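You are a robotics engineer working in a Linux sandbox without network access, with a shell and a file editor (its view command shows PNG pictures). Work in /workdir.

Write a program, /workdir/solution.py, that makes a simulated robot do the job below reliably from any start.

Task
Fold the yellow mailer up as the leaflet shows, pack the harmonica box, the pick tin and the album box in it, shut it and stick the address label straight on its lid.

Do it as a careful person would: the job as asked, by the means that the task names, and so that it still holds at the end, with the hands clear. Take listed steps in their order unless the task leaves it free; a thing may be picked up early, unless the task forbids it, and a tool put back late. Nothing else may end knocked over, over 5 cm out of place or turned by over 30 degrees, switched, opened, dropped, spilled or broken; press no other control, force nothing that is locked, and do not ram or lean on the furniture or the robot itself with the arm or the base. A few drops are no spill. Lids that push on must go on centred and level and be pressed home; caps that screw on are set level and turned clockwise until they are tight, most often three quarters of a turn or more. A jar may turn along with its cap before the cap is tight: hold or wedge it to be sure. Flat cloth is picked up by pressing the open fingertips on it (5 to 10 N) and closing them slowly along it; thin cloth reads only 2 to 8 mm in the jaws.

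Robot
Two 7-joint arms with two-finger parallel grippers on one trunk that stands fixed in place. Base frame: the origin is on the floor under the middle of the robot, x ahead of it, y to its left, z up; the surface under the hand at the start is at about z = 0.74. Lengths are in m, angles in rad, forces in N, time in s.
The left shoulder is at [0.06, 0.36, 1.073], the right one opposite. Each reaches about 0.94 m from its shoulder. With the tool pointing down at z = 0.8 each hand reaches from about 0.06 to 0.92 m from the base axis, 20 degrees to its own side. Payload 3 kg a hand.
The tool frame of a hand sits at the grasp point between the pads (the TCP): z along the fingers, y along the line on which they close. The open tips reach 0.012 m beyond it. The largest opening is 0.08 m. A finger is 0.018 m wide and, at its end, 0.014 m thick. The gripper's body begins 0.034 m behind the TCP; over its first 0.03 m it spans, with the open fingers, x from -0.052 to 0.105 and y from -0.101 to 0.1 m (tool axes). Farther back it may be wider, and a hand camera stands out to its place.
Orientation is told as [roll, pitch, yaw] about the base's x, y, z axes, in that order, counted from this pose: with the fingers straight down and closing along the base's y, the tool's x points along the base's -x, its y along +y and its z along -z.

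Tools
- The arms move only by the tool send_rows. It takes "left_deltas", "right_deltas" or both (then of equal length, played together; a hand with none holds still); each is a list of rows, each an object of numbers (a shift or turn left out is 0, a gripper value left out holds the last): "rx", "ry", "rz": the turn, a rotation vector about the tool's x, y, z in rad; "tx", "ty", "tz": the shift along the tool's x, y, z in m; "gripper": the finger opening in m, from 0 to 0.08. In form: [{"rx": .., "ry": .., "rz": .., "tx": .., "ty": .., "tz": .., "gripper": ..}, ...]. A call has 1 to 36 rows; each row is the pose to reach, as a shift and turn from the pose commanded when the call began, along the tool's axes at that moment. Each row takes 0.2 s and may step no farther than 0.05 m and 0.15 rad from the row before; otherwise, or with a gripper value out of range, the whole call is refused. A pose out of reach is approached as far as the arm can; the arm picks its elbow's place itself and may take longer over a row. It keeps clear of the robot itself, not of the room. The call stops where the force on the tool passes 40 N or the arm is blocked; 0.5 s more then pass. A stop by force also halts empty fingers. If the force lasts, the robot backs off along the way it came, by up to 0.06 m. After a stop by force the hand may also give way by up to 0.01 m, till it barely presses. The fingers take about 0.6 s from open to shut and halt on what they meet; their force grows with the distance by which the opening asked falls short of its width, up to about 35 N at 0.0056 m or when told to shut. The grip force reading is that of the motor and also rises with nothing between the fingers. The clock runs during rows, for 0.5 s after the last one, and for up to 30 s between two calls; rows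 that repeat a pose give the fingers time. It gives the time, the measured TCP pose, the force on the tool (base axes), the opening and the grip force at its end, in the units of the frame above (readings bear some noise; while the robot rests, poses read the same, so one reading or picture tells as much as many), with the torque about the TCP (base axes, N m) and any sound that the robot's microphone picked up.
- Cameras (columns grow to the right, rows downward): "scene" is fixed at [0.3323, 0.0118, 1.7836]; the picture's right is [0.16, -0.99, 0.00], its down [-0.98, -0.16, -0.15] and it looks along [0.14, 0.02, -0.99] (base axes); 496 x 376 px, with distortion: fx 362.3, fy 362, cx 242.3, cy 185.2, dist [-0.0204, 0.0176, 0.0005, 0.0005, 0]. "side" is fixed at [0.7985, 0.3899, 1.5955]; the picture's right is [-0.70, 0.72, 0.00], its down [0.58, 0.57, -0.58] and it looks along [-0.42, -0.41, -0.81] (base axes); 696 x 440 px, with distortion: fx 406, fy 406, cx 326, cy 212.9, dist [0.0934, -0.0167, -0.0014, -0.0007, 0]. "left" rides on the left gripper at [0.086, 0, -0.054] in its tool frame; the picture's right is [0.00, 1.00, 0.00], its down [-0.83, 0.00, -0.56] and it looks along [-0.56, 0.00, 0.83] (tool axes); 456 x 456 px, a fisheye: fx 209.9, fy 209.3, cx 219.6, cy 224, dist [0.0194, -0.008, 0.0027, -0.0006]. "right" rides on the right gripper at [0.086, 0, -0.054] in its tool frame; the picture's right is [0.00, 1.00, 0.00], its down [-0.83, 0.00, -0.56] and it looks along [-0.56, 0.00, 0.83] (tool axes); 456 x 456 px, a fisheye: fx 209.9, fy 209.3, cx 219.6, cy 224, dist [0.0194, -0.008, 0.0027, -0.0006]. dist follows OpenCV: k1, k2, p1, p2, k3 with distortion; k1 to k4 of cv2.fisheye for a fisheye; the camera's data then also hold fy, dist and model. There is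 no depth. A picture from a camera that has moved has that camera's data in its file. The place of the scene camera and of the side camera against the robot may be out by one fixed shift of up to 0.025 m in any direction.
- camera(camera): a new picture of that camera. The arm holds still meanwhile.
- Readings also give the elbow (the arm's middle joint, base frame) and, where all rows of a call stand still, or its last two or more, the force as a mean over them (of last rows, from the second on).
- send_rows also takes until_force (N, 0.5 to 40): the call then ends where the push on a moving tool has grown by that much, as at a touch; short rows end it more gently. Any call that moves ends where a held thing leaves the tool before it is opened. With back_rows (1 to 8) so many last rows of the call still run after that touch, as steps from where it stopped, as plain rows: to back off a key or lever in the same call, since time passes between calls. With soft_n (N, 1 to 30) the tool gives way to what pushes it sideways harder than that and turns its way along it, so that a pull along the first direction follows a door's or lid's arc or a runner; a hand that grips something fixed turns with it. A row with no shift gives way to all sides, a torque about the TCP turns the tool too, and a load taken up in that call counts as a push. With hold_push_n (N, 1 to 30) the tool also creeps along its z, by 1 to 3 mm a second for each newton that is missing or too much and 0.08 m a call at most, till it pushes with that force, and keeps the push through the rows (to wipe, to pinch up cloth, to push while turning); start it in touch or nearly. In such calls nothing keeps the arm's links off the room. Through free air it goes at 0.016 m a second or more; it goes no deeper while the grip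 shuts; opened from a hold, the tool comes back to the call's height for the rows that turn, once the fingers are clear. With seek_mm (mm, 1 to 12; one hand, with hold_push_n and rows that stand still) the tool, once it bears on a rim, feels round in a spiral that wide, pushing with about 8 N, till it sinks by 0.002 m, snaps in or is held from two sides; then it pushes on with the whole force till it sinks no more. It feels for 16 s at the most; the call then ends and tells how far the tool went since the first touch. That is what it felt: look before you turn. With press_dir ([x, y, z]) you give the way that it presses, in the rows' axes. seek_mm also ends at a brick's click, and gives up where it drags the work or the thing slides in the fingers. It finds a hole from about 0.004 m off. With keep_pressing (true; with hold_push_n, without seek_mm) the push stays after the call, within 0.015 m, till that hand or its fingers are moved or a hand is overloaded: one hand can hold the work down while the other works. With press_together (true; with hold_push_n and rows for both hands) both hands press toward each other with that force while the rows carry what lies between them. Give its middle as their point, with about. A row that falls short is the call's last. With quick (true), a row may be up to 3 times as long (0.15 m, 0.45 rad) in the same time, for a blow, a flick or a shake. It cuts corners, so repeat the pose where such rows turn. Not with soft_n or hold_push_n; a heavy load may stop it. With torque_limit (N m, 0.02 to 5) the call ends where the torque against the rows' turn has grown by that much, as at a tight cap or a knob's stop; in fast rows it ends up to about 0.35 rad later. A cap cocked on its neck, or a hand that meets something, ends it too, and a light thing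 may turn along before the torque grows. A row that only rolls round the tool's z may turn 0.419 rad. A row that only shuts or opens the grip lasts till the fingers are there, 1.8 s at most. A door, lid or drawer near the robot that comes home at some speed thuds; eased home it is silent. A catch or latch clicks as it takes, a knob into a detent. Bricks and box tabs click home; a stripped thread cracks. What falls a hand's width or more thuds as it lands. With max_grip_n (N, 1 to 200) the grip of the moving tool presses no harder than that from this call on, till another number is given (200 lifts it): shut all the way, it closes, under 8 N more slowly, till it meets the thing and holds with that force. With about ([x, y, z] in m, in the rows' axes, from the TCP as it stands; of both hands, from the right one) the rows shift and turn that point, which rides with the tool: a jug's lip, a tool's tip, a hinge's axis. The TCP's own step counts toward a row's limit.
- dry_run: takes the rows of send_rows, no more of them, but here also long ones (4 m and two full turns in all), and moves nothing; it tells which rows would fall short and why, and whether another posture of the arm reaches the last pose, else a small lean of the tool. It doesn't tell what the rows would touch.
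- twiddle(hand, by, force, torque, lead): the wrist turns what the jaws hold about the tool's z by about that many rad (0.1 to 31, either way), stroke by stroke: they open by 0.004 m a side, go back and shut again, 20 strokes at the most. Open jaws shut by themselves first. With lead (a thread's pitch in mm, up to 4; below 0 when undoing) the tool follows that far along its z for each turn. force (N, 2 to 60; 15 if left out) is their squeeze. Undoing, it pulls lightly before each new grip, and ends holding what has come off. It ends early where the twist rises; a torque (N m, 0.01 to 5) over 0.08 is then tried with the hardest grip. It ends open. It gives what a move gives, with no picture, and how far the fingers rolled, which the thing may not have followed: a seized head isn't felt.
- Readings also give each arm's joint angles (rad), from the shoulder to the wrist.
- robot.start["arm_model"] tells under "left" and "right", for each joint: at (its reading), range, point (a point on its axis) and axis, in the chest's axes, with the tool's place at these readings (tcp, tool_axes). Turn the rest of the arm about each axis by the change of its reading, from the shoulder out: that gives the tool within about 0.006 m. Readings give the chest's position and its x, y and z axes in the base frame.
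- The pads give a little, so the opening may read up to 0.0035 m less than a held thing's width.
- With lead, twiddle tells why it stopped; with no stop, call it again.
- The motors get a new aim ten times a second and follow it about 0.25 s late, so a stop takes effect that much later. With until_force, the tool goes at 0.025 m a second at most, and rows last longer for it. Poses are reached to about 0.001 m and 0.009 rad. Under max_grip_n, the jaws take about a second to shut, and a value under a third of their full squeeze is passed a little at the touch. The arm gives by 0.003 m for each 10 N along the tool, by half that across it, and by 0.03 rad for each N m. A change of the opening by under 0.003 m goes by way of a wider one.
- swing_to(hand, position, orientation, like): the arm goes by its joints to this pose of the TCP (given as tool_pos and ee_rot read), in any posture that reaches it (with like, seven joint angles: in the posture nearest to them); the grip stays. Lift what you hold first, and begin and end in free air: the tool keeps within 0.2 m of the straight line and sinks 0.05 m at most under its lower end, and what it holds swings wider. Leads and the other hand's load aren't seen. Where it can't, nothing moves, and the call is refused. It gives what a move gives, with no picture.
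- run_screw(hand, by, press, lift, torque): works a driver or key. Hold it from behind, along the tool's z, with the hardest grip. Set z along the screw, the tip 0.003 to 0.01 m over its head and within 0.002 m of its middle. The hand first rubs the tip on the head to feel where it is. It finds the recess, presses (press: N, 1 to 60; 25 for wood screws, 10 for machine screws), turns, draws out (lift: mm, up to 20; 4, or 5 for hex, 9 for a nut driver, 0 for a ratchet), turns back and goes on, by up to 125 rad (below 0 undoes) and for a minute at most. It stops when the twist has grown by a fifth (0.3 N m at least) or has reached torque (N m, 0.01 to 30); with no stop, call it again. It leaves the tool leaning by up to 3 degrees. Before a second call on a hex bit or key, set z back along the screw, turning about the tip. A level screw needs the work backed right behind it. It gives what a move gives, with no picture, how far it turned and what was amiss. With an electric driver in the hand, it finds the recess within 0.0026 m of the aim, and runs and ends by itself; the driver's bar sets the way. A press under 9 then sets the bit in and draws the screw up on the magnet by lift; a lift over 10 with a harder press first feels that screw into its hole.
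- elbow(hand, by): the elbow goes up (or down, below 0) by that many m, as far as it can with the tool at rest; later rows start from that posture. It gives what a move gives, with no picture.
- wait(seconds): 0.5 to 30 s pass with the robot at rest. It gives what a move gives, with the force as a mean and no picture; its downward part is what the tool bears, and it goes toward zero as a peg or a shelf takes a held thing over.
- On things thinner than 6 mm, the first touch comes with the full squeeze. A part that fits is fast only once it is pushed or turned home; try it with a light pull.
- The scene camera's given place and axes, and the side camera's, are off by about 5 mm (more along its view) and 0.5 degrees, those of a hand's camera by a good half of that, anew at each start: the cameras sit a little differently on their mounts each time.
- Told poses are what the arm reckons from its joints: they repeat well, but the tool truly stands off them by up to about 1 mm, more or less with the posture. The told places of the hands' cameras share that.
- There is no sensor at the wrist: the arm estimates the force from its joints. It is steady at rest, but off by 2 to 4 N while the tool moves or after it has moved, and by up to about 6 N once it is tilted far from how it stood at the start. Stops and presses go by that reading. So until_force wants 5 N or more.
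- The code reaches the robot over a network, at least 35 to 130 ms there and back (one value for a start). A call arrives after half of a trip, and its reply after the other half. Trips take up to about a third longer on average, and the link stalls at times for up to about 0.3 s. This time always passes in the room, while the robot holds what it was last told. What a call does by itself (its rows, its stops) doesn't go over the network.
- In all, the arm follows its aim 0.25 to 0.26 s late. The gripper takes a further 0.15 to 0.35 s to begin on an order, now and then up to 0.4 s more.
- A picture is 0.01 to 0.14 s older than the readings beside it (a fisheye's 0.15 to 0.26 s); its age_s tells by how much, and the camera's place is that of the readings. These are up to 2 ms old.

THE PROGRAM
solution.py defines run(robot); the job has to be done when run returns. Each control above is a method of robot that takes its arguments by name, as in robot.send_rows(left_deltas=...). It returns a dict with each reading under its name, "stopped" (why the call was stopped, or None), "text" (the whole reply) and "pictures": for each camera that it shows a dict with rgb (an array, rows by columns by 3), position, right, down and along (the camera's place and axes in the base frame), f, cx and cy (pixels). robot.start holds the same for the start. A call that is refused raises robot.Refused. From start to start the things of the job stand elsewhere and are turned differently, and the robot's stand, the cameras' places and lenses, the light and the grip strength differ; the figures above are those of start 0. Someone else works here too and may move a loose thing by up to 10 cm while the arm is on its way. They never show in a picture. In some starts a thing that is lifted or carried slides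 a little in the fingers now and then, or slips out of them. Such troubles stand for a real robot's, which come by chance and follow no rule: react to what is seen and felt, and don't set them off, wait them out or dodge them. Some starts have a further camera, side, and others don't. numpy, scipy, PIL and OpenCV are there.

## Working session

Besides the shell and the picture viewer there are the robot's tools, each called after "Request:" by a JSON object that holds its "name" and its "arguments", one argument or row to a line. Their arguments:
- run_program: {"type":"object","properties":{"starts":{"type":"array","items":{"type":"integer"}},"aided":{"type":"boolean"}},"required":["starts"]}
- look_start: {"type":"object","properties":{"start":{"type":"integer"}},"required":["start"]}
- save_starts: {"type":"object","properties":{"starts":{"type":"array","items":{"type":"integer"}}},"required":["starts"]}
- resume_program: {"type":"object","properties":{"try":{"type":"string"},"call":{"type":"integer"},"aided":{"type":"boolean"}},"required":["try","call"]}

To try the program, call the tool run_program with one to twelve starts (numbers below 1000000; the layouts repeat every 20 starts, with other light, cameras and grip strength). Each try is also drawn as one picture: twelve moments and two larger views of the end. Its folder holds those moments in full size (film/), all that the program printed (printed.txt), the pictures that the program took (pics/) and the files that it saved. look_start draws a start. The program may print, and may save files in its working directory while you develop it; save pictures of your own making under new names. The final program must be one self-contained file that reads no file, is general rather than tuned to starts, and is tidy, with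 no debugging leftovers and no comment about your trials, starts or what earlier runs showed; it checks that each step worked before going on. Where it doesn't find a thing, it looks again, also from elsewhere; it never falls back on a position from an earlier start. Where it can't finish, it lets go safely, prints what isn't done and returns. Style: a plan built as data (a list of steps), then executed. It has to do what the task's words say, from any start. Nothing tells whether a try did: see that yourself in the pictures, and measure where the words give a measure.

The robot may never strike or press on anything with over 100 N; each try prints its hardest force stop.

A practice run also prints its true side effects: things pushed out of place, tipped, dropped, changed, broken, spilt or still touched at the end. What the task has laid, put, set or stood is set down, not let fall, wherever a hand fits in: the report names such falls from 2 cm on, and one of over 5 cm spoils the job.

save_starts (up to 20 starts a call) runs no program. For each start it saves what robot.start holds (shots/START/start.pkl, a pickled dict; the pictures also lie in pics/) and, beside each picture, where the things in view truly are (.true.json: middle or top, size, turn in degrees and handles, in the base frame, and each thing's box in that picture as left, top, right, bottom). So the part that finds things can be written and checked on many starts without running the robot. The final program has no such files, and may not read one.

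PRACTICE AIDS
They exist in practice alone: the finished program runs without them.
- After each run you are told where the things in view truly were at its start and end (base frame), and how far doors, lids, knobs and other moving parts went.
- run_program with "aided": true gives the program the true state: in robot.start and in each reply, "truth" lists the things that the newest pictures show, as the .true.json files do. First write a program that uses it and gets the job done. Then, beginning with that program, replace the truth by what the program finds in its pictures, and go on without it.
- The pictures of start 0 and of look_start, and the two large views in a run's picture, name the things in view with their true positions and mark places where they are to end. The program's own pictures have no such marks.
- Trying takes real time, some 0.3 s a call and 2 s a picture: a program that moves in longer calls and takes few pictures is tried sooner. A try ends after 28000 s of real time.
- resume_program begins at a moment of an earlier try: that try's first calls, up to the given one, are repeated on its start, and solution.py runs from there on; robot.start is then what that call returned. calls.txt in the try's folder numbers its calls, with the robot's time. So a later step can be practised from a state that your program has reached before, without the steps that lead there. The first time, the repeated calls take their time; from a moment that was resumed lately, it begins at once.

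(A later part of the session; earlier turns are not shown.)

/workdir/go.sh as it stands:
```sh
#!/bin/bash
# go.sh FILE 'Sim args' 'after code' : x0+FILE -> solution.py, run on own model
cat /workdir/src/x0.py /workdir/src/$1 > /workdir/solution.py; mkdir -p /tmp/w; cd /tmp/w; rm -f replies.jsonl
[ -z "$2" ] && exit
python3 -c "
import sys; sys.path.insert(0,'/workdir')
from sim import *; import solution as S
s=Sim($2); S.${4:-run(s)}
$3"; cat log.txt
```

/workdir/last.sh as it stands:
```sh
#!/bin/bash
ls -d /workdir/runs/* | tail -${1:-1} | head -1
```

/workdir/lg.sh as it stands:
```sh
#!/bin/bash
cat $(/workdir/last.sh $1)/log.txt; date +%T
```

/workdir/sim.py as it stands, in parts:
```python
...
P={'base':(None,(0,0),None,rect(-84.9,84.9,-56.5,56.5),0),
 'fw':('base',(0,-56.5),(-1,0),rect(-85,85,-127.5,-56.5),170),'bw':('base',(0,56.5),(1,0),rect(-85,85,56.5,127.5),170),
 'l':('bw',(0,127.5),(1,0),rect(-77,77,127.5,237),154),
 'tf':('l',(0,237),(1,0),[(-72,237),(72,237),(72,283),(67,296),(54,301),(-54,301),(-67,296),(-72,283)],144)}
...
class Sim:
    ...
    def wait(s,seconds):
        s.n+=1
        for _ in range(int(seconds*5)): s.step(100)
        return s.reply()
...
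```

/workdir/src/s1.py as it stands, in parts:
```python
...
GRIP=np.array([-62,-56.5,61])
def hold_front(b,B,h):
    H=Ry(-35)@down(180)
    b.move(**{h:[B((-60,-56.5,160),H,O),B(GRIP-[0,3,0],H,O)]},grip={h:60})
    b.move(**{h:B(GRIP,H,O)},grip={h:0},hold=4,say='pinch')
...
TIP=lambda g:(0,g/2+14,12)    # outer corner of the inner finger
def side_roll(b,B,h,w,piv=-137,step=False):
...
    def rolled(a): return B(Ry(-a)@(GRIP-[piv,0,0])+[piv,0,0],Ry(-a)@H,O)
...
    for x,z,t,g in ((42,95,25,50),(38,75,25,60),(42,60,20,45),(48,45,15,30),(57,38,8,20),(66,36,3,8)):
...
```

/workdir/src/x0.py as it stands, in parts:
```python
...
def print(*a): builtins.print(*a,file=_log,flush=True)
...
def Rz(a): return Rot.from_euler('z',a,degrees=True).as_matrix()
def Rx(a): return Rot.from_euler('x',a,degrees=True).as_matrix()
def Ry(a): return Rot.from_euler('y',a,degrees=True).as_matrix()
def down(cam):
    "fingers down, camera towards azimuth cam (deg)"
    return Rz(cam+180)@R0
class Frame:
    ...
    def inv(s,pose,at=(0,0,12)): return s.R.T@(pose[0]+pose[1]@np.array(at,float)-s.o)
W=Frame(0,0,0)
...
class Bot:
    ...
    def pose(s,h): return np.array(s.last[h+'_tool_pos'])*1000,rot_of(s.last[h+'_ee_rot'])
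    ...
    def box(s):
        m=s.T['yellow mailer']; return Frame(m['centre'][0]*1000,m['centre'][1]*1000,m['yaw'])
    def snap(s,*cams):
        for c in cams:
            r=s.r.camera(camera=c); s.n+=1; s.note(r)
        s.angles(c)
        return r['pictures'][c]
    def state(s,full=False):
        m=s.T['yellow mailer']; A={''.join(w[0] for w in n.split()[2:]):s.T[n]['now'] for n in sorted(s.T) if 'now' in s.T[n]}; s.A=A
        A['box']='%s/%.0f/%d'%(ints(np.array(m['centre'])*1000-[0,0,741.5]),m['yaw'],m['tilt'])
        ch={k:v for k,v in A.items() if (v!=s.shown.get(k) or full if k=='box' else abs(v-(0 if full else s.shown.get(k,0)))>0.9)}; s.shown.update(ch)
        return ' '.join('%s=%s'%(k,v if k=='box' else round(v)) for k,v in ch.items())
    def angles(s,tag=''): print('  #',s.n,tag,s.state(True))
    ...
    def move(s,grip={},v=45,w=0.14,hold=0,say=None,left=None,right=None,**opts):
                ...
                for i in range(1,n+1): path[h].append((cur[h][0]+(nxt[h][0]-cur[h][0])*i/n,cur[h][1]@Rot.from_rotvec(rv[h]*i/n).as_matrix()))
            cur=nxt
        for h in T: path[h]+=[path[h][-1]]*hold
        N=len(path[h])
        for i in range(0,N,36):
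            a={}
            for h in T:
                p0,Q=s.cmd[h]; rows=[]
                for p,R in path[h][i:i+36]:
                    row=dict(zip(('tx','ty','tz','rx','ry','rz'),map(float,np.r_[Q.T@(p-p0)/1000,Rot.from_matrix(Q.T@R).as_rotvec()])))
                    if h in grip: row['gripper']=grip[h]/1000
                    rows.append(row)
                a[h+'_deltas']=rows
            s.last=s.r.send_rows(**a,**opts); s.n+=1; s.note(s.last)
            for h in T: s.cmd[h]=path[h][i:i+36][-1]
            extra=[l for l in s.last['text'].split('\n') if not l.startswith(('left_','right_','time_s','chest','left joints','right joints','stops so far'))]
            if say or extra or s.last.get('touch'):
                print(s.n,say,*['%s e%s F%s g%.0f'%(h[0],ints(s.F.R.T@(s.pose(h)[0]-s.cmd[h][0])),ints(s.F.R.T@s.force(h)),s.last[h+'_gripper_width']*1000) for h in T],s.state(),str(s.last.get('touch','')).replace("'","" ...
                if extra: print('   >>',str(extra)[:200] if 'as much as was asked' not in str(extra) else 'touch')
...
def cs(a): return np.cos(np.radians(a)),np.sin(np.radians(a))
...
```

View /workdir/v/m.png

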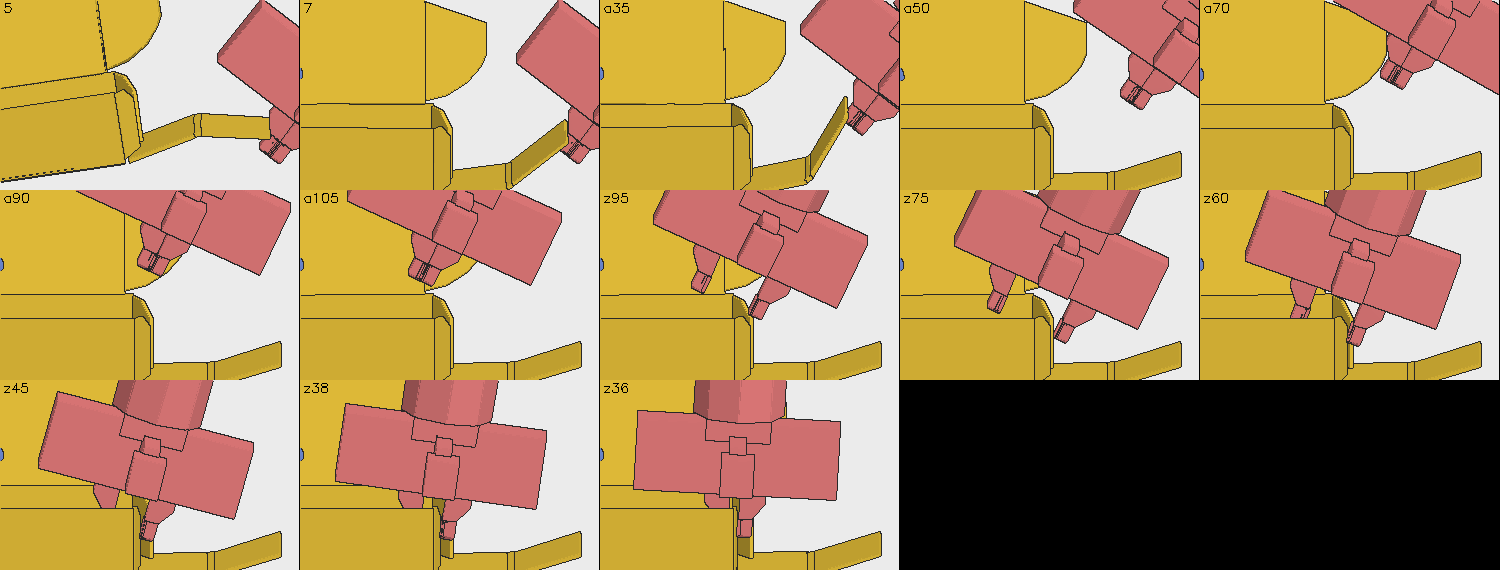

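```bash
cd /workdir
python3 - <<'E'
s=open('/workdir/src/s1.py').read()
s=s[:s.index('def side_roll')]+'''def side_roll(b,B,h,w,piv=-137,step=False):
    H=Ry(-35)@down(180); S=lambda t,u=1:Ry(t)@down(180+90*u)
    def q(x,z,t,g=0,u=1): return B((x,-4,z),S(t,u),(9*(1-u),(g/2+14)*u,12))
    def arc(a,r,t,u): c,s=cs(a); return q(88+r*c,r*s,t,0,u)
    def rolled(a): return B(Ry(-a)@(GRIP-[piv,0,0])+[piv,0,0],Ry(-a)@H,O)
    def shot(t):
        if step: b.r.shot(t)
    b.move(**{w:q(200,150,20,0,.6)},grip={w:0})
    b.move(**{h:[rolled(3),rolled(6)],w:[q(280,110,55,0,0),q(260,21,55,0,0)]},grip={w:0},say='lift'); shot('lift')
    b.move(**{w:q(220,21,55,0,0)},say='under',v=15); shot('under')
    b.move(**{h:[rolled(3),rolled(0)],w:arc(15,130,55,0)},say='down',v=10,w=.05); shot('down')
    for a,r,t,u in ((35,124,50,0),(55,120,40,.2),(75,118,30,.7),(90,116,25,1),(105,112,25,1)):
        b.move(**{w:arc(a,r,t,u)},say='arc',v=10); shot('a%d'%a)
    for x,z,t,g in ((42,95,25,50),(38,75,25,60),(42,60,20,45),(48,45,15,30),(57,38,8,20),(66,36,3,8)):
        b.move(**{w:q(x,z,t,g)},grip={w:g},say='roll',v=5); shot('z%d'%z)
'''
s=s.replace("to=130","to=160")
open('/workdir/src/s1.py','w').write(s)
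E
./go.sh e3.py "x=500,yaw=-60,ang=dict(fw=86,bw=86,l=-10,rbe=90,rfe=98)" "s.sheet([(-90,12)],5,c=(110,0,70),W=300,Hh=190)" | grep -v '#'
```

```text
2 pinch l e(0,0,0) F(0,0,0) g2 fw=90 {}
3 lift l e(0,0,0) F(0,0,0) g2 r e(0,0,0) F(0,0,0) g-1 liw=3 low=2 lwt=6 row=-2 box=(498,4,27)/-60/11 {}
4 under r e(1,0,0) F(3,1,0) g-1 fw=89 lwt=4 riw=-14 row=14 rwt=-13 box=(496,6,23)/-60/9 {Rshank+:riw: 4.6}
6 down l e(-1,0,1) F(-2,0,3) g2 fw=90 liw=0 low=-1 lwt=0 riw=9 row=14 rwt=10 box=(499,1,0)/-60/0 {Rshank+:riw: 3.7, Rtip+:riw: 0.5}
8 arc r e(0,0,0) F(0,0,0) g-1 low=0 riw=10 row=26 rwt=12 box=(500,0,0)/-60/0 {Rtip+:riw: 0.5, Rshank+:riw: 0.8}
9 arc r e(0,0,0) F(0,0,0) g-1 riw=13 row=37 rwt=15 box=(500,0,1)/-60/0 {Rtip+:riw: 0.5}
10 arc r e(0,0,0) F(1,0,0) g-1 riw=19 row=51 rwt=22 box=(500,0,1)/-60/1 {Rtip+:riw: 0.7}
11 arc r e(0,0,0) F(1,0,0) g-1 riw=26 row=65 rwt=31 box=(500,0,0)/-60/0 {Rtip+:riw: 0.9}
12 arc r e(0,0,0) F(1,0,1) g-1 riw=32 row=76 rwt=37 {Rtip+:riw: 1.0}
13 roll r e(3,0,6) F(8,0,17) g50 rbe=88 riw=24 row=61 rwt=86 box=(500,1,0)/-60/0 {Rtip+:riw: 0.9, Rtip-:riw: 18.2}
14 roll r e(10,0,18) F(7,0,9) g60 low=-1 rbe=90 riw=27 row=44 rwt=90 box=(497,5,1)/-60/1 {rbe:riw: 16.7, Rtip-:riw: 52.1}
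   >> ['FORCE STOP right row 4']
15 roll r e(13,1,25) F(6,0,8) g45 bw=86 row=47 box=(496,7,1)/-60/1 {rbe:riw: 16.7, Rtip-:riw: 37.2, Rtip+:riw: 9.3}
   >> ['FORCE STOP right row 2']
16 roll r e(15,0,34) F(5,0,7) g30 row=50 rwt=88 box=(495,8,2)/-60/1 {rbe:riw: 15.5, Rtip-:riw: 31.9, Rtip+:riw: 10.6}
   >> ['FORCE STOP right row 2']
17 roll r e(11,0,36) F(3,0,4) g20 riw=29 row=53 rwt=84 box=(495,9,2)/-60/1 {rbe:riw: 26.2, Rtip-:riw: 25.2, Rtip+:riw: 20.2}
   >> ['FORCE STOP right row 2']
18 roll r e(9,0,35) F(1,0,3) g8 rbe=93 riw=33 row=57 rwt=80 box=(494,9,1)/-60/1 {rbe:riw: 27.4, Rtip-:riw: 18.4, rfe:riw: 6.6, Rtip+:riw: 30.5}
   >> ['FORCE STOP right row 2']
```

View /workdir/v/m.png

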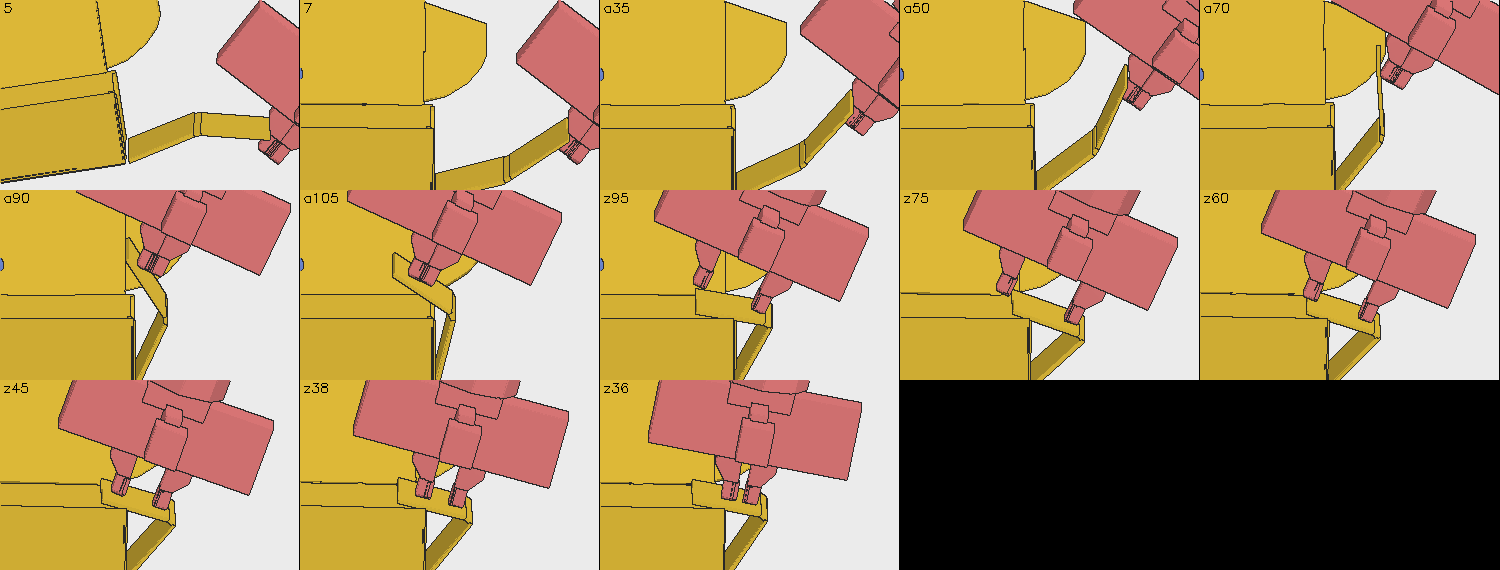

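```bash
cd /workdir && sed -i 's#cat /workdir/src/x0.py /workdir/src/$1#cat /workdir/src/x0.py /workdir/src/s1.py /workdir/src/$1#' go.sh && cat > src/e3.py <<'E'
def run(robot):
    b=Bot(robot); B=b.F=b.box(); b.angles()
    hold_front(b,B,'left'); side_roll(b,B,'left','right',step=True)
E
python3 - <<'E'
s=open('/workdir/src/s1.py').read()
s=s[:s.index('    for a,r,t,u in ((35')]+'''    for a,r,t,u in ((35,124,50,0),(55,120,40,.2),(75,118,30,.7),(100,114,20,1)):
        b.move(**{w:arc(a,r,t,u)},say='arc',v=10); shot('a%d'%a)
    b.move(**{w:q(52,110,20,76)},grip={w:(0,76)},say='open',v=6); shot('open'); g0=76
    for x,z,t,g in ((118,58,35,74),(92,58,35,45),(91,52,15,36),(91,42,3,30),(91,37,0,14)):
        b.move(**{w:B((x,-4,z),S(t),(0,-g/2,12))},grip={w:(g0,g)},say='roll',v=3,w=.06); shot('g%d'%g); g0=g
    b.move(**{w:B((84.5,-4,37),S(0))},grip={w:0},say='shut',hold=5); shot('shut')
    b.move(grip={w:30},say='open',hold=5); shot('open')
'''
open('/workdir/src/s1.py','w').write(s)
s=open('/workdir/src/x0.py').read()
s=s.replace("for p,R in path[h][i:i+36]:","for j,(p,R) in enumerate(path[h][i:i+36]):").replace("row['gripper']=grip[h]/1000","row['gripper']=float(np.interp(i+j+1,(0,N),np.broadcast_to(grip[h],2)))/1000")
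open('/workdir/src/x0.py','w').write(s)
E
./go.sh e3.py "x=500,yaw=-60,ang=dict(fw=86,bw=86,l=-10,rbe=90,rfe=98)" "s.sheet([(-90,12)],5,c=(110,0,70),W=300,Hh=190)" | grep -v '#'
```

```text
2 pinch l e(0,0,0) F(0,0,0) g2 fw=90 {}
4 lift l e(0,0,0) F(0,0,0) g2 r e(0,0,0) F(0,0,0) g-1 fw=89 low=2 lwt=2 row=-2 box=(499,2,11)/-60/5 {}
5 under r e(1,0,0) F(3,1,0) g-1 fw=88 lwt=1 riw=-21 row=19 rwt=-19 box=(498,4,9)/-60/4 {Rpad+:riw: 1.9, Rtip+:riw: 1.9, Rpad-:riw: 0.9, Rtip-:riw: 0.4}
6 down l e(-1,0,1) F(-4,-1,2) g2 r e(1,0,0) F(3,1,0) g-1 fw=90 low=-1 riw=-27 row=40 rwt=-24 box=(499,2,0)/-60/0 {Rpad+:riw: 1.8, Rtip+:riw: 1.4, Rpad-:riw: 1.2, Rtip-:riw: 0.7}
7 arc r e(1,0,0) F(3,1,1) g-1 riw=-34 row=65 rwt=-29 box=(499,1,0)/-60/0 {Rpad+:riw: 1.1, Rtip+:riw: 1.1, Rpad-:riw: 1.2, Rtip-:riw: 1.2}
8 arc r e(0,0,0) F(1,0,0) g-1 low=0 riw=-2 row=57 rwt=2 box=(500,0,0)/-60/0 {Rpad+:riw: 0.8, Rtip+:riw: 2.3, Rpad-:riw: 0.5, Rtip-:riw: 0.6, Rshank+:riw: 0.6}
9 arc r e(0,0,0) F(1,0,0) g-1 riw=1 row=74 rwt=7 box=(500,0,2)/-60/1 {Rtip+:riw: 0.9}
10 arc r e(1,0,0) F(2,1,0) g-1 riw=8 row=90 rwt=19 box=(500,0,0)/-60/0 {Rtip+:riw: 1.4}
11 open r e(0,0,0) F(0,0,1) g76 riw=21 row=85 rwt=35 box=(500,1,0)/-60/0 {Rtip+:riw: 1.7}
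12 roll r e(0,0,0) F(1,0,1) g74 riw=22 row=88 rwt=34 {Rtip+:riw: 1.3}
13 roll r e(0,0,1) F(1,0,3) g45 riw=37 row=86 rwt=47 {Rtip+:riw: 1.9, Rpad-:row: 1.5}
14 roll r e(0,0,1) F(0,0,3) g36 riw=52 row=88 rwt=67 {Rpad-:row: 2.3, Rtip+:riw: 2.7, Rpad+:riw: 0.7}
15 roll r e(0,0,1) F(-1,0,3) g30 rfe=93 riw=65 rwt=81 {Rpad+:riw: 3.0, Rtip+:riw: 1.7, KIN: ((7, 5, 5, 4), np.float64(0.0))}
16 roll r e(-1,0,1) F(-2,0,3) g14 rfe=91 riw=80 row=89 rwt=93 box=(500,0,0)/-60/0 {Rpad-:row: 6.4, Rpad+:riw: 3.9, KIN: ((8, 5, 5, 0), np.float64(0.0))}
17 shut r e(0,0,1) F(0,0,3) g9 riw=90 rwt=90 box=(500,1,0)/-60/0 {CLICKr: 1.0, rbe:riw: 6.9, Rpad-:row: 36.2, Rpad+:riw: 38.0, KIN: ((11, 5, 5, 0), np.float64(0.0))}
18 open r e(0,0,0) F(0,0,0) g30 row=90 box=(500,0,0)/-60/0 {KIN: ((11, 5, 5, 0), np.float64(0.0))}
```

View /workdir/v/m.png

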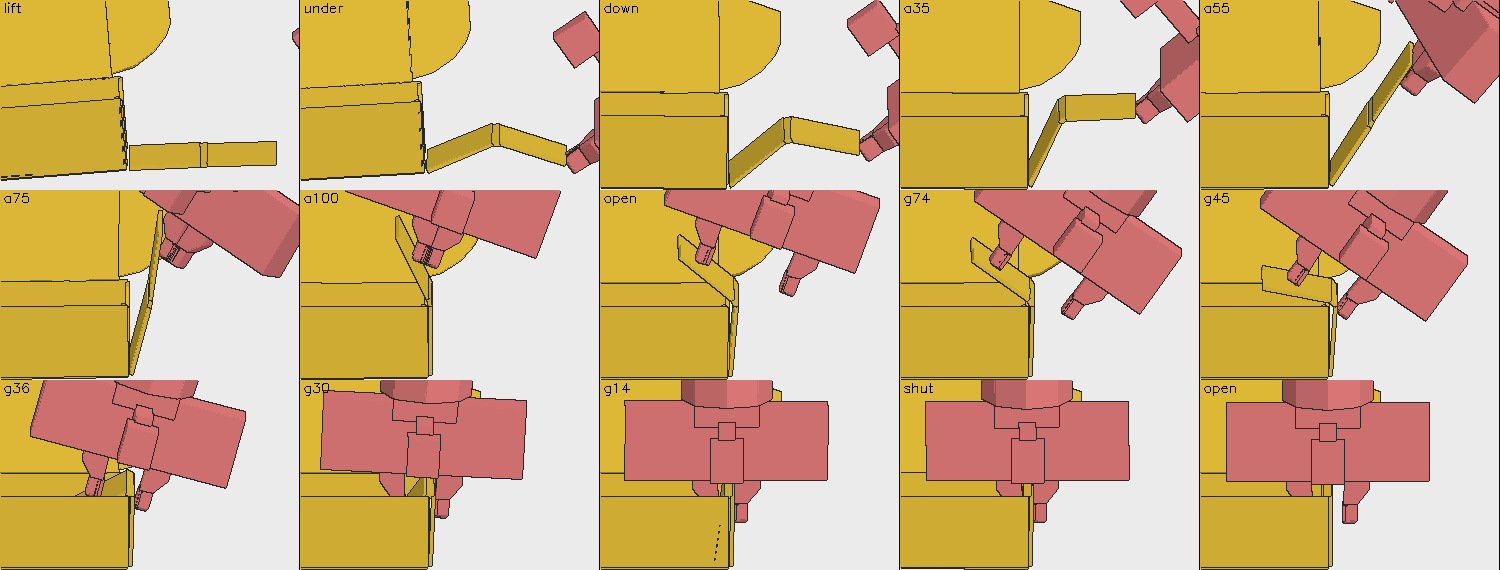

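```bash
cd /workdir
cat >> src/s1.py <<'E'
def front_wall(b,B,h,w):
    L=down(-90); H=Rx(-22)@down(90)
    def K(psi,phi,al): return Rz(psi)@Rx(al)@Ry(phi)@L
    f1=(-8.5,25,12); f2=(-8.5,-25,12); ht=(8,0,12)
    b.move(**{h:B((0,48,120),H,ht),w:B((0,-150,150),L)},grip={h:70,w:40})
    b.move(**{h:B((0,48,8),H,ht),w:B((-25,-134,5),K(-5,0,0),f1)},v=25)
    b.move(**{h:B((0,48,-3),H,ht),w:B((-25,-134,-1.5),K(-5,0,0),f1)},v=1.5,say='press')
    z0=B.inv(b.pose(w))[2]+.3; print('z0',z0)
    b.move(**{w:[B((-25,-134,z0),K(-5,0,0),f1),B((-25,-124,z0),K(-5,0,0),f1)]},v=1.5,say='edge')
    y0=-124+(B.R.T@(b.pose(w)[0]-b.cmd[w][0]))[1]; print('y0',y0)
    b.move(**{w:[B((-25,y0+3,z0),K(-5,0,0),f1),B((-25,y0+4,z0+9.5),K(-5,9,0),f1)]},v=2,say='f1')
    b.move(**{w:B((25,y0+4,z0+1.6),K(3,9,0),f2)},v=2,w=0.05,say='f2')
    def on(a,d,al,phi=9,push=0):
        c,s=cs(a); return B((25,y0+71-71*c+push,1.5+71*s),K(3,phi,al),(-8.5,-25,12-d))
    for t in ((10,9,8,9,3),(16,11,18,9,2),(25,14,25,9,0),(40,18,25,5,-1),(60,20,25,0,-1),(80,20,25,0,0),(100,20,25,0,-5)):
        b.move(**{w:on(*t)},v=4,say='up%d'%t[0])
    b.wait(4); b.snap('side')
    b.move(**{w:[B((0,-125,60),K(0,0,25)),B((0,-150,150),L)]},v=20,say='off')
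    b.move(**{h:B((0,48,120),H,ht)},say='off')
def back_wall(b,B,h,w):
    H=down(0)
    def tipped(a): return B(Rx(a)@[40,0,58]+[0,-56.5,1.5],Rx(a)@H,O)
    def on(a,r,t): c,s=cs(a); return B((45,56.5+r*c+2*s,1.5+r*s-2*c),Rx(-t)@down(-90),(8*np.clip((t+90-a)/10,-1,1),0,12))
    b.move(**{h:[B((40,-110,150),Rx(25)@H,O),tipped(30)],w:[on(25,300,30),on(5,270,55)]},grip={h:60,w:0})
    b.move(grip={h:0},hold=4,say='pinch'); b.snap('side')
    b.move(**{h:tipped(38)},say='tip',v=5); b.snap('side')
E
cat > src/e4.py <<'E'
def run(robot):
    b=Bot(robot); B=b.F=b.box(); b.angles()
    front_wall(b,B,'right','left'); b.move(right=W((450,-400,250),down(180))); b.angles()
    back_wall(b,b.box(),'left','right')
E
./go.sh e4.py "x=460,y=-50,yaw=180" "s.sheet([(0,0)],3,c=(0,80,90),W=500,Hh=230)"
```

```text
  # 0  box=(460,-50,0)/-180/0
3 press l e(0,0,1) F(0,0,4) g40 r e(0,0,6) F(0,0,17) g70 box=(460,-50,0)/180/0 {Rtip+:base: 8.4, Rtip-:base: 8.4, Ltip+:table: 2.2, Ltip-:table: 2.2}
z0 0.29932518685170634
4 edge l e(0,-3,0) F(-1,-9,0) g40 box=(460,-51,0)/180/0 {Ltip+:table: 1.9, Ltip-:table: 1.9, Rtip+:base: 8.4, Rtip-:base: 8.5, Ltip+:fw: 9.4}
y0 -127.07957481661781
5 f1 l e(0,-3,0) F(-1,-8,1) g40 fw=9 {Rtip+:base: 8.4, Rtip-:base: 8.5, Ltip+:fw: 9.3}
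6 f2 l e(0,-3,0) F(0,-8,1) g40 box=(460,-52,0)/180/0 {Rtip+:base: 8.4, Rtip-:base: 8.5, Ltip+:fw: 7.4, Ltip-:fw: 8.4}
7 up10 l e(1,-2,0) F(2,-7,1) g40 fw=12 {Rtip+:base: 8.4, Rtip-:base: 8.5, Ltip-:fw: 7.9}
8 up16 l e(0,-2,0) F(1,-5,1) g40 fw=17 {Rtip+:base: 8.4, Rtip-:base: 8.4, Ltip-:fw: 6.5}
9 up25 l e(0,-1,0) F(1,-3,0) g40 fw=25 {Rtip+:base: 8.4, Rtip-:base: 8.4, Ltip-:fw: 5.1}
10 up40 l e(0,-1,0) F(0,-3,0) g40 fw=39 {Rtip+:base: 8.4, Rtip-:base: 8.4, Ltip-:fw: 2.9}
11 up60 l e(0,-1,0) F(0,-2,0) g40 fw=59 {Rtip+:base: 8.4, Rtip-:base: 8.4, Ltip-:fw: 2.4, Lshank-:fw: 0.4}
12 up80 l e(0,-1,0) F(0,-4,0) g40 fw=84 box=(460,-52,1)/180/1 {Rtip+:base: 8.6, Rtip-:base: 8.6, Ltip-:fw: 3.7, Lshank-:fw: 2.2}
13 up100 l e(0,-1,0) F(0,-4,0) g40 bw=1 fw=104 box=(460,-52,1)/-180/1 {Rtip+:base: 8.7, Rtip-:base: 8.7, Ltip-:fw: 4.4}
  # 15 side fw=104 box=(460,-52,0)/-180/0
16 off l e(0,0,0) F(0,0,0) g40 bw=0 fw=59 {Rtip+:base: 8.7, Rtip-:base: 8.7, Ltip-:fw: 3.0}
17 off r e(0,0,0) F(0,0,0) g70  {}
  # 18  fw=59 box=(460,-52,0)/-180/0
20 pinch l e(0,0,0) F(0,0,0) g2  {}
  # 21 side fw=60 box=(460,-52,0)/-180/0
22 tip l e(0,0,0) F(0,0,0) g2 fw=52 {}
  # 23 side fw=52 box=(460,-52,0)/-180/0
```

View /workdir/v/m.png

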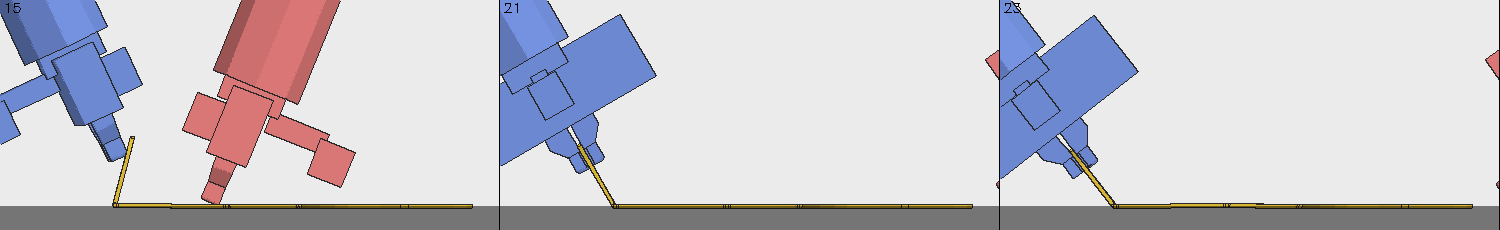

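```bash
cd /workdir && python3 - <<'E'
s=open('/workdir/src/s1.py').read()
s=s[:s.index('    for t in ((10,9,8')]+'''    b.move(**{w:[on(*t) for t in ((10,9,8,9,3),(16,11,18,9,2),(25,14,25,9,0))]},v=3,say='up')
    def face(a,r=56): c,s=cs(a); return B((0,-56.5-r*c-1.5*s,1.5+r*s-1.5*c),K(0,0,27),(-8.5,0,12))
    b.move(**{w:[on(40,18,25,5,-1),on(60,20,25,0,-1)]+[face(a) for a in (80,100,115,131)]},v=6,say='over')
    b.wait(5)
    b.move(**{w:[face(110),face(85),face(60),B((0,-150,150),L)]},v=15,say='off')
    b.move(**{h:B((0,48,120),H,ht)},say='off')
def park(b,name,x,y,yaw):
    t=b.T[name]; I=Frame(t['centre'][0]*1000,t['centre'][1]*1000,(t['yaw']-170)%180+170); P=Frame(x,y,yaw); D=down(0)
    b.move(right=[I((0,0,70),D),I((0,0,5),D)],grip={'right':75})
    b.move(grip={'right':0},hold=3,say='grip')
    b.move(right=[I((0,0,35),D),P((0,0,35),D),P((0,0,5),D)],v=25)
    b.move(grip={'right':75},hold=3); b.move(right=P((0,0,120),D))
def home(b): b.move(left=W((450,330,260),down(180)),right=W((450,-330,260),down(180)))
def carry(A,B,pose,n=6,c=(0,50,0)):
    d=(B.yaw-A.yaw+180)%360-180; a=A.o+A.R@c; e=B.o+B.R@c
    return [pose(Frame(*(a+(e-a)*t-Rz(A.yaw+d*t)@c)[:2],A.yaw+d*t)) for t in np.linspace(0,1,n+1)]
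def back_wall(b,B,C,h,w):
    H=down(0)
    def tipped(a,B,z=0): return B(Rx(a)@[25,0,55]+[0,-56.5,1.5+z],Rx(a)@H,O)
    def on(a,r,t): c,s=cs(a); return C((45,56.5+r*c+2*s,1.5+r*s-2*c),Rx(-t)@down(-90),(8*np.clip((180-t-a)/10,-1,1),0,12))
    b.move(**{h:[B((25,-85,150),Rx(14)@H,O),tipped(14,B)]},grip={h:60})
    b.move(grip={h:0},hold=4,say='pinch')
    b.move(**{h:carry(B,C,lambda F:tipped(14,F,4))},v=20,say='carry')
    b.move(**{h:tipped(28,C)},say='tip',v=5); b.snap('side',h)
    b.move(**{h:tipped(38,C)},say='tip',v=5); b.snap('side',h)
'''
open('/workdir/src/s1.py','w').write(s)
E
cat > src/e4.py <<'E'
def run(robot):
    b=Bot(robot); B=b.F=b.box(); b.angles(); home(b)
    if 'album box' in b.T: park(b,'album box',710,-270,270); park(b,'harmonica box',630,-280,270); home(b)
    front_wall(b,B,'right','left'); home(b)
    back_wall(b,b.box(),Frame(450,-10,180),'left','right')
E
./go.sh e4.py "x=486,y=79,yaw=138" "s.sheet([(0,0)],2,c=(0,80,90),W=500,Hh=230,sel=[0,2])" | cut -c1-200 | tail -12
```

```text
6 f1 l e(0,-3,0) F(-1,-8,1) g40 fw=9 {Rtip+:base: 8.4, Rtip-:base: 8.5, Ltip+:fw: 9.3}
7 f2 l e(0,-3,0) F(0,-8,1) g40  {Rtip+:base: 8.4, Rtip-:base: 8.5, Ltip+:fw: 7.4, Ltip-:fw: 8.4}
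8 up l e(0,-1,0) F(1,-3,0) g40 fw=25 {Rtip+:base: 8.4, Rtip-:base: 8.5, Ltip-:fw: 7.9}
9 over l e(0,-2,0) F(0,-6,1) g40 fw=127 {Rtip+:base: 9.1, Rtip-:base: 9.1, Ltip-:fw: 3.6, Ltip+:fw: 2.7}
11 off l e(0,0,0) F(0,0,0) g40 fw=74 box=(484,78,0)/138/0 {Rtip+:base: 8.4, Rtip-:base: 8.4, Ltip+:fw: 1.8, Ltip-:fw: 2.0}
12 off r e(0,0,0) F(0,0,0) g70  {}
15 pinch l e(0,0,0) F(0,0,0) g2 fw=76 box=(484,77,0)/138/0 {}
16 carry l e(0,0,0) F(0,0,0) g2 bw=1 fw=74 box=(450,-10,2)/180/2 {}
17 tip l e(0,0,0) F(0,0,0) g2 bw=-2 fw=63 box=(450,-10,1)/180/1 {}
  # 19 left bw=-2 fw=63 box=(450,-10,1)/180/1
20 tip l e(0,0,0) F(0,0,1) g2 bw=-6 fw=58 l=-3 box=(450,-10,5)/180/5 {}
  # 22 left bw=-6 fw=58 l=-3 box=(450,-10,5)/180/5
```

Request:
{"name": "run_program", "arguments": {
  "starts": [0],
  "aided": true
}}

```text
start 0: the program ran to its end; ended at 76 s after 33 calls; force stops 0; side effects: order box front is still touched; picture: runs/015_start0/film.png
truly, at the start (base frame, m): yellow mailer middle [0.486, 0.079, 0.742], turned 138.0 degrees; harmonica box middle [0.305, -0.247, 0.75], turned 3.0 degrees; yellow mailer inside top [0.483, 0.076, 0.743], turned 138.0 degrees; pick tin middle [0.629, -0.18, 0.748], turned 91.0 degrees; album box middle [0.439, -0.325, 0.748], turned 93.0 degrees; address label middle [0.527, 0.345, 0.815], turned -90.0 degrees; yellow mailer right front ear middle [0.465, 0.22, 0.742], turned to -0.0 degrees (shut 90.0, open 0.0); yellow mailer front wall middle [0.548, 0.147, 0.742], turned to -0.0 degrees (shut 90.0, open 0.0); yellow mailer right outer wall middle [0.394, 0.162, 0.742], turned to 0.0 degrees (shut 90.0, open 0.0); label feeder middle [0.566, 0.345, 0.777], turned -90.0 degrees; yellow mailer right wall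 top middle [0.365, 0.188, 0.742], turned to -0.0 degrees (shut 90.0, open 0.0); yellow mailer right inner wall middle [0.337, 0.214, 0.742], turned to -0.0 degrees (shut 90.0, open 0.0); yellow mailer right back ear middle [0.344, 0.086, 0.742], turned to -0.0 degrees (shut 90.0, open 0.0); yellow mailer left front ear middle [0.628, 0.072, 0.742], turned to -0.0 degrees (shut 90.0, open 0.0); yellow mailer back wall middle [0.424, 0.011, 0.742], turned to -0.0 degrees (shut 90.0, open 0.0); yellow mailer left outer wall middle [0.578, -0.004, 0.742], turned to 0.0 degrees (shut 90.0, open 0.0)
truly, at the end (base frame, m): yellow mailer middle [0.45, -0.01, 0.742], turned -180.0 degrees; harmonica box middle [0.63, -0.28, 0.75], turned 90.0 degrees; yellow mailer inside top [0.45, -0.014, 0.744], turned -180.0 degrees; pick tin middle [0.629, -0.18, 0.748], turned 91.0 degrees; album box middle [0.71, -0.27, 0.748], turned 90.0 degrees; address label middle [0.527, 0.345, 0.815], turned -90.0 degrees; yellow mailer front wall middle [0.45, 0.068, 0.77], turned to 51.4 degrees (shut 90.0, open 0.0); yellow mailer right front ear middle [0.339, 0.067, 0.769], turned to -0.0 degrees (shut 90.0, open 0.0); yellow mailer left front ear middle [0.56, 0.068, 0.769], turned to -0.0 degrees (shut 90.0, open 0.0); yellow mailer right outer wall middle [0.326, -0.011, 0.742], turned to 0.6 degrees (shut 90.0, open 0.0); yellow mailer right wall top middle [0.287, -0.011, 0.743], turned to -0.0 degrees (shut 90.0, open 0.0); yellow mailer left outer wall middle [0.574, -0.01, 0.742], turned to 0.1 degrees (shut 90.0, open 0.0); yellow mailer back wall middle [0.45, -0.102, 0.742], turned to -0.0 degrees (shut 90.0, open 0.0); yellow mailer right inner wall middle [0.249, -0.011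, 0.743], turned to -0.0 degrees (shut 90.0, open 0.0); yellow mailer right back ear middle [0.34, -0.101, 0.742], turned to 0.6 degrees (shut 90.0, open 0.0); yellow mailer left wall top middle [0.613, -0.01, 0.742], turned to -0.0 degrees (shut 90.0, open 0.0)
truly, parts that move: yellow mailer right front ear turns from 90 (shut) to 0 (open) degrees: -0 at the start, -0 to -0 on the way, -0 at the end; yellow mailer front wall turns from 90 (shut) to 0 (open) degrees: -0 at the start, -0 to 130.2 on the way, 51.4 at the end; yellow mailer right outer wall turns from 90 (shut) to 0 (open) degrees: 0 at the start, 0 to 0.6 on the way, 0.6 at the end; yellow mailer right wall top turns from 90 (shut) to 0 (open) degrees: -0 at the start, -0 to -0 on the way, -0 at the end; yellow mailer right inner wall turns from 90 (shut) to 0 (open) degrees: -0 at the start, -0 to -0 on the way, -0 at the end; yellow mailer right back ear turns from 90 (shut) to 0 (open) degrees: -0 at the start, -0 to 0.6 on the way, 0.6 at the end; yellow mailer left front ear turns from 90 (shut) to 0 (open) degrees: -0 at the start, -0 to -0 on the way, -0 at the end; yellow mailer back wall turns from 90 (shut) to 0 (open) degrees: -0 at the start, -0 to 4.1 on the way, -0 at the end
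```

```bash
cd /workdir && ./lg.sh
```

```text
  # 0  box=(486,79,0)/138/0
3 grip r e(0,0,0) F(1,-3,-1) g38  
8 grip r e(0,-1,0) F(0,-2,0) g32  
15 press l e(0,1,2) F(0,-1,4) g40 r e(0,0,7) F(2,2,16) g70  
z0 0.5000539999594367
16 edge l e(0,-3,1) F(-2,-7,0) g40  
y0 -127.46508599205629
17 f1 l e(0,-3,1) F(-3,-7,-2) g40 bw=1 fw=6 box=(486,79,2)/138/1 
18 f2 l e(0,-3,0) F(-1,-8,0) g40 box=(486,79,0)/138/1 
19 up l e(1,-5,2) F(3,-10,-1) g40 bw=4 fw=12 box=(485,77,4)/138/4 
20 over l e(0,0,1) F(0,-4,2) g40 bw=0 fw=130 box=(486,77,0)/138/0 
22 off l e(0,0,0) F(0,0,0) g40 fw=75 
23 off r e(0,0,0) F(0,-3,-3) g70  
26 pinch l e(0,1,0) F(0,0,1) g2 box=(485,76,0)/138/0 
27 carry l e(0,0,0) F(-1,0,0) g2 box=(449,-10,2)/180/2 
28 tip l e(0,0,0) F(-1,-1,2) g2 fw=62 box=(449,-10,0)/-180/0 
  # 30 left fw=62 box=(450,-11,0)/-180/0
31 tip l e(0,0,0) F(0,0,0) g2 fw=51 box=(450,-10,0)/-180/0 
  # 33 left fw=51 box=(450,-10,0)/-180/0
14:48:42
```

```bash
cd /workdir
cat > src/e5.py <<'E'
def run(robot):
    b=Bot(robot); b.snap('left'); B=b.F=Frame(450,-10,180); h='left'; H=down(0)
    def tipped(a,z=0): return B(Rx(a)@[25,0,55]+[0,-56.5,1.5+z],Rx(a)@H,O)
    for z in (15,30,60): b.move(left=tipped(14,z),v=8,hold=3,say='z%d'%z)
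    b.move(left=tipped(14),v=8); b.move(grip={h:60},hold=5,say='free')
    b.move(grip={h:0},hold=4)
    for a,t in ((28,5),(38,5),(0,5),(-15,5),(-35,5)):
        b.move(left=tipped(a),v=5,say='to%d'%(90-a)); b.wait(t); print(b.last['left_torque'],b.last['left_ft_force'])
        b.move(left=tipped(18),grip={h:80},v=15,hold=5,say='free'); b.wait(3); print(b.state(),b.last['left_torque'],b.last['left_ft_force'])
        b.move(left=tipped(90-b.A['fw']),v=15); b.move(grip={h:0},hold=4)
E
./go.sh e5.py
```

```text
(no output)
```

Request:
{"name": "resume_program", "arguments": {
  "try": "015_start0",
  "call": 27,
  "aided": true
}}

```text
start 0: the program ran to its end; ended at 168 s after 37 calls; force stops 0; side effects: order box front is still touched; picture: runs/016_start0/film.png
truly, at the start (base frame, m): yellow mailer middle [0.486, 0.079, 0.742], turned 138.0 degrees; harmonica box middle [0.305, -0.247, 0.75], turned 3.0 degrees; yellow mailer inside top [0.483, 0.076, 0.743], turned 138.0 degrees; pick tin middle [0.629, -0.18, 0.748], turned 91.0 degrees; album box middle [0.439, -0.325, 0.748], turned 93.0 degrees; address label middle [0.527, 0.345, 0.815], turned -90.0 degrees; yellow mailer right front ear middle [0.465, 0.22, 0.742], turned to -0.0 degrees (shut 90.0, open 0.0); yellow mailer front wall middle [0.548, 0.147, 0.742], turned to -0.0 degrees (shut 90.0, open 0.0); yellow mailer right outer wall middle [0.394, 0.162, 0.742], turned to 0.0 degrees (shut 90.0, open 0.0); label feeder middle [0.566, 0.345, 0.777], turned -90.0 degrees; yellow mailer right wall top middle [0.365, 0.188, 0.742], turned to -0.0 degrees (shut 90.0, open 0.0); yellow mailer right inner wall middle [0.337, 0.214, 0.742], turned to -0.0 degrees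 (shut 90.0, open 0.0); yellow mailer right back ear middle [0.344, 0.086, 0.742], turned to -0.0 degrees (shut 90.0, open 0.0); yellow mailer left front ear middle [0.628, 0.072, 0.742], turned to -0.0 degrees (shut 90.0, open 0.0); yellow mailer back wall middle [0.424, 0.011, 0.742], turned to -0.0 degrees (shut 90.0, open 0.0); yellow mailer left outer wall middle [0.578, -0.004, 0.742], turned to 0.0 degrees (shut 90.0, open 0.0)
truly, at the end (base frame, m): yellow mailer middle [0.447, -0.011, 0.742], turned -180.0 degrees; harmonica box middle [0.63, -0.28, 0.75], turned 90.0 degrees; yellow mailer inside top [0.447, -0.015, 0.743], turned -180.0 degrees; pick tin middle [0.629, -0.18, 0.748], turned 91.0 degrees; album box middle [0.71, -0.27, 0.748], turned 90.0 degrees; address label middle [0.527, 0.345, 0.815], turned -90.0 degrees; yellow mailer front wall middle [0.447, 0.055, 0.775], turned to 74.1 degrees (shut 90.0, open 0.0); yellow mailer right front ear middle [0.337, 0.054, 0.774], turned to -0.0 degrees (shut 90.0, open 0.0); yellow mailer left front ear middle [0.557, 0.055, 0.774], turned to -0.0 degrees (shut 90.0, open 0.0); yellow mailer right outer wall middle [0.323, -0.012, 0.742], turned to 0.1 degrees (shut 90.0, open 0.0); yellow mailer right wall top middle [0.285, -0.012, 0.742], turned to -0.0 degrees (shut 90.0, open 0.0); yellow mailer left outer wall middle [0.571, -0.011, 0.742], turned to 0.0 degrees (shut 90.0, open 0.0); yellow mailer back wall middle [0.448, -0.104, 0.742], turned to -0.0 degrees (shut 90.0, open 0.0); yellow mailer right back ear middle [0.338, -0.103, 0.742], turned to 0.5 degrees (shut 90.0, open 0.0); yellow mailer right inner wall middle [0.246, -0.013, 0.742], turned to -0.0 degrees (shut 90.0, open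 0.0); yellow mailer left wall top middle [0.61, -0.01, 0.742], turned to -0.0 degrees (shut 90.0, open 0.0)
truly, parts that move: yellow mailer right front ear turns from 90 (shut) to 0 (open) degrees: -0 at the start, -0 to -0 on the way, -0 at the end; yellow mailer front wall turns from 90 (shut) to 0 (open) degrees: -0 at the start, -0 to 130.2 on the way, 74.1 at the end; yellow mailer right outer wall turns from 90 (shut) to 0 (open) degrees: 0 at the start, -0.2 to 0.6 on the way, 0.1 at the end; yellow mailer right wall top turns from 90 (shut) to 0 (open) degrees: -0 at the start, -0 to -0 on the way, -0 at the end; yellow mailer right inner wall turns from 90 (shut) to 0 (open) degrees: -0 at the start, -0 to -0 on the way, -0 at the end; yellow mailer right back ear turns from 90 (shut) to 0 (open) degrees: -0 at the start, -0 to 0.6 on the way, 0.5 at the end; yellow mailer left front ear turns from 90 (shut) to 0 (open) degrees: -0 at the start, -0 to -0 on the way, -0 at the end; yellow mailer back wall turns from 90 (shut) to 0 (open) degrees: -0 at the start, -0.3 to 4.1 on the way, -0 at the end
```

```bash
cd /workdir && ./lg.sh
```

```text
  # 1 left fw=74 box=(449,-10,2)/180/2
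2 z15 l e(0,1,0) F(-1,0,-1) g2 fw=73 box=(450,-10,12)/-180/4 
3 z30 l e(0,1,0) F(-1,0,0) g2 fw=70 box=(450,-11,24)/-180/6 
4 z60 l e(0,1,0) F(0,0,0) g2 fw=66 box=(450,-9,50)/-180/11 
6 free l e(0,1,0) F(0,0,2) g60 fw=75 box=(450,-10,0)/-180/0 
8 to62 l e(0,1,0) F(0,0,2) g3 fw=62 box=(449,-11,0)/180/0 
[0.16, 0.1, -0.15] [-0.4, 0.8, 0.0]
10 free l e(0,1,1) F(-1,-1,-1) g80 fw=65 
 [0.12, 0.16, -0.19] [1.3, 0.5, -0.3]
14 to52 l e(0,1,1) F(1,0,1) g3 fw=52 box=(449,-11,0)/-180/0 
[0.11, 0.22, -0.08] [1.1, -0.3, 0.7]
16 free l e(0,0,0) F(0,0,0) g80 fw=60 box=(449,3,0)/180/0 
 [0.18, 0.04, -0.07] [0.3, -0.1, 0.3]
20 to90 l e(0,0,0) F(-2,0,1) g3 bw=1 fw=88 box=(448,-11,2)/-180/1 
[0.11, 0.21, -0.09] [1.3, -0.4, 0.0]
22 free l e(0,1,0) F(0,0,1) g80 bw=0 fw=75 box=(448,-11,0)/-180/0 
 [0.14, 0.22, -0.09] [0.7, 0.4, 0.6]
26 to105 l e(0,1,1) F(-1,-1,1) g3 fw=105 
[0.13, 0.31, -0.01] [1.1, 0.6, 1.3]
28 free l e(0,1,0) F(0,0,0) g80 fw=75 box=(448,-12,0)/-180/0 
 [0.2, 0.03, -0.09] [0.2, 0.0, 0.8]
32 to125 l e(0,0,1) F(-3,0,2) g3 fw=124 box=(447,-11,0)/-180/0 
[-0.03, 0.4, 0.16] [3.0, 0.3, 1.9]
34 free l e(0,0,0) F(0,-1,0) g80 fw=75 box=(447,-13,0)/-180/0 
 [0.04, 0.14, 0.02] [0.3, 0.5, 0.2]
14:58:33
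```

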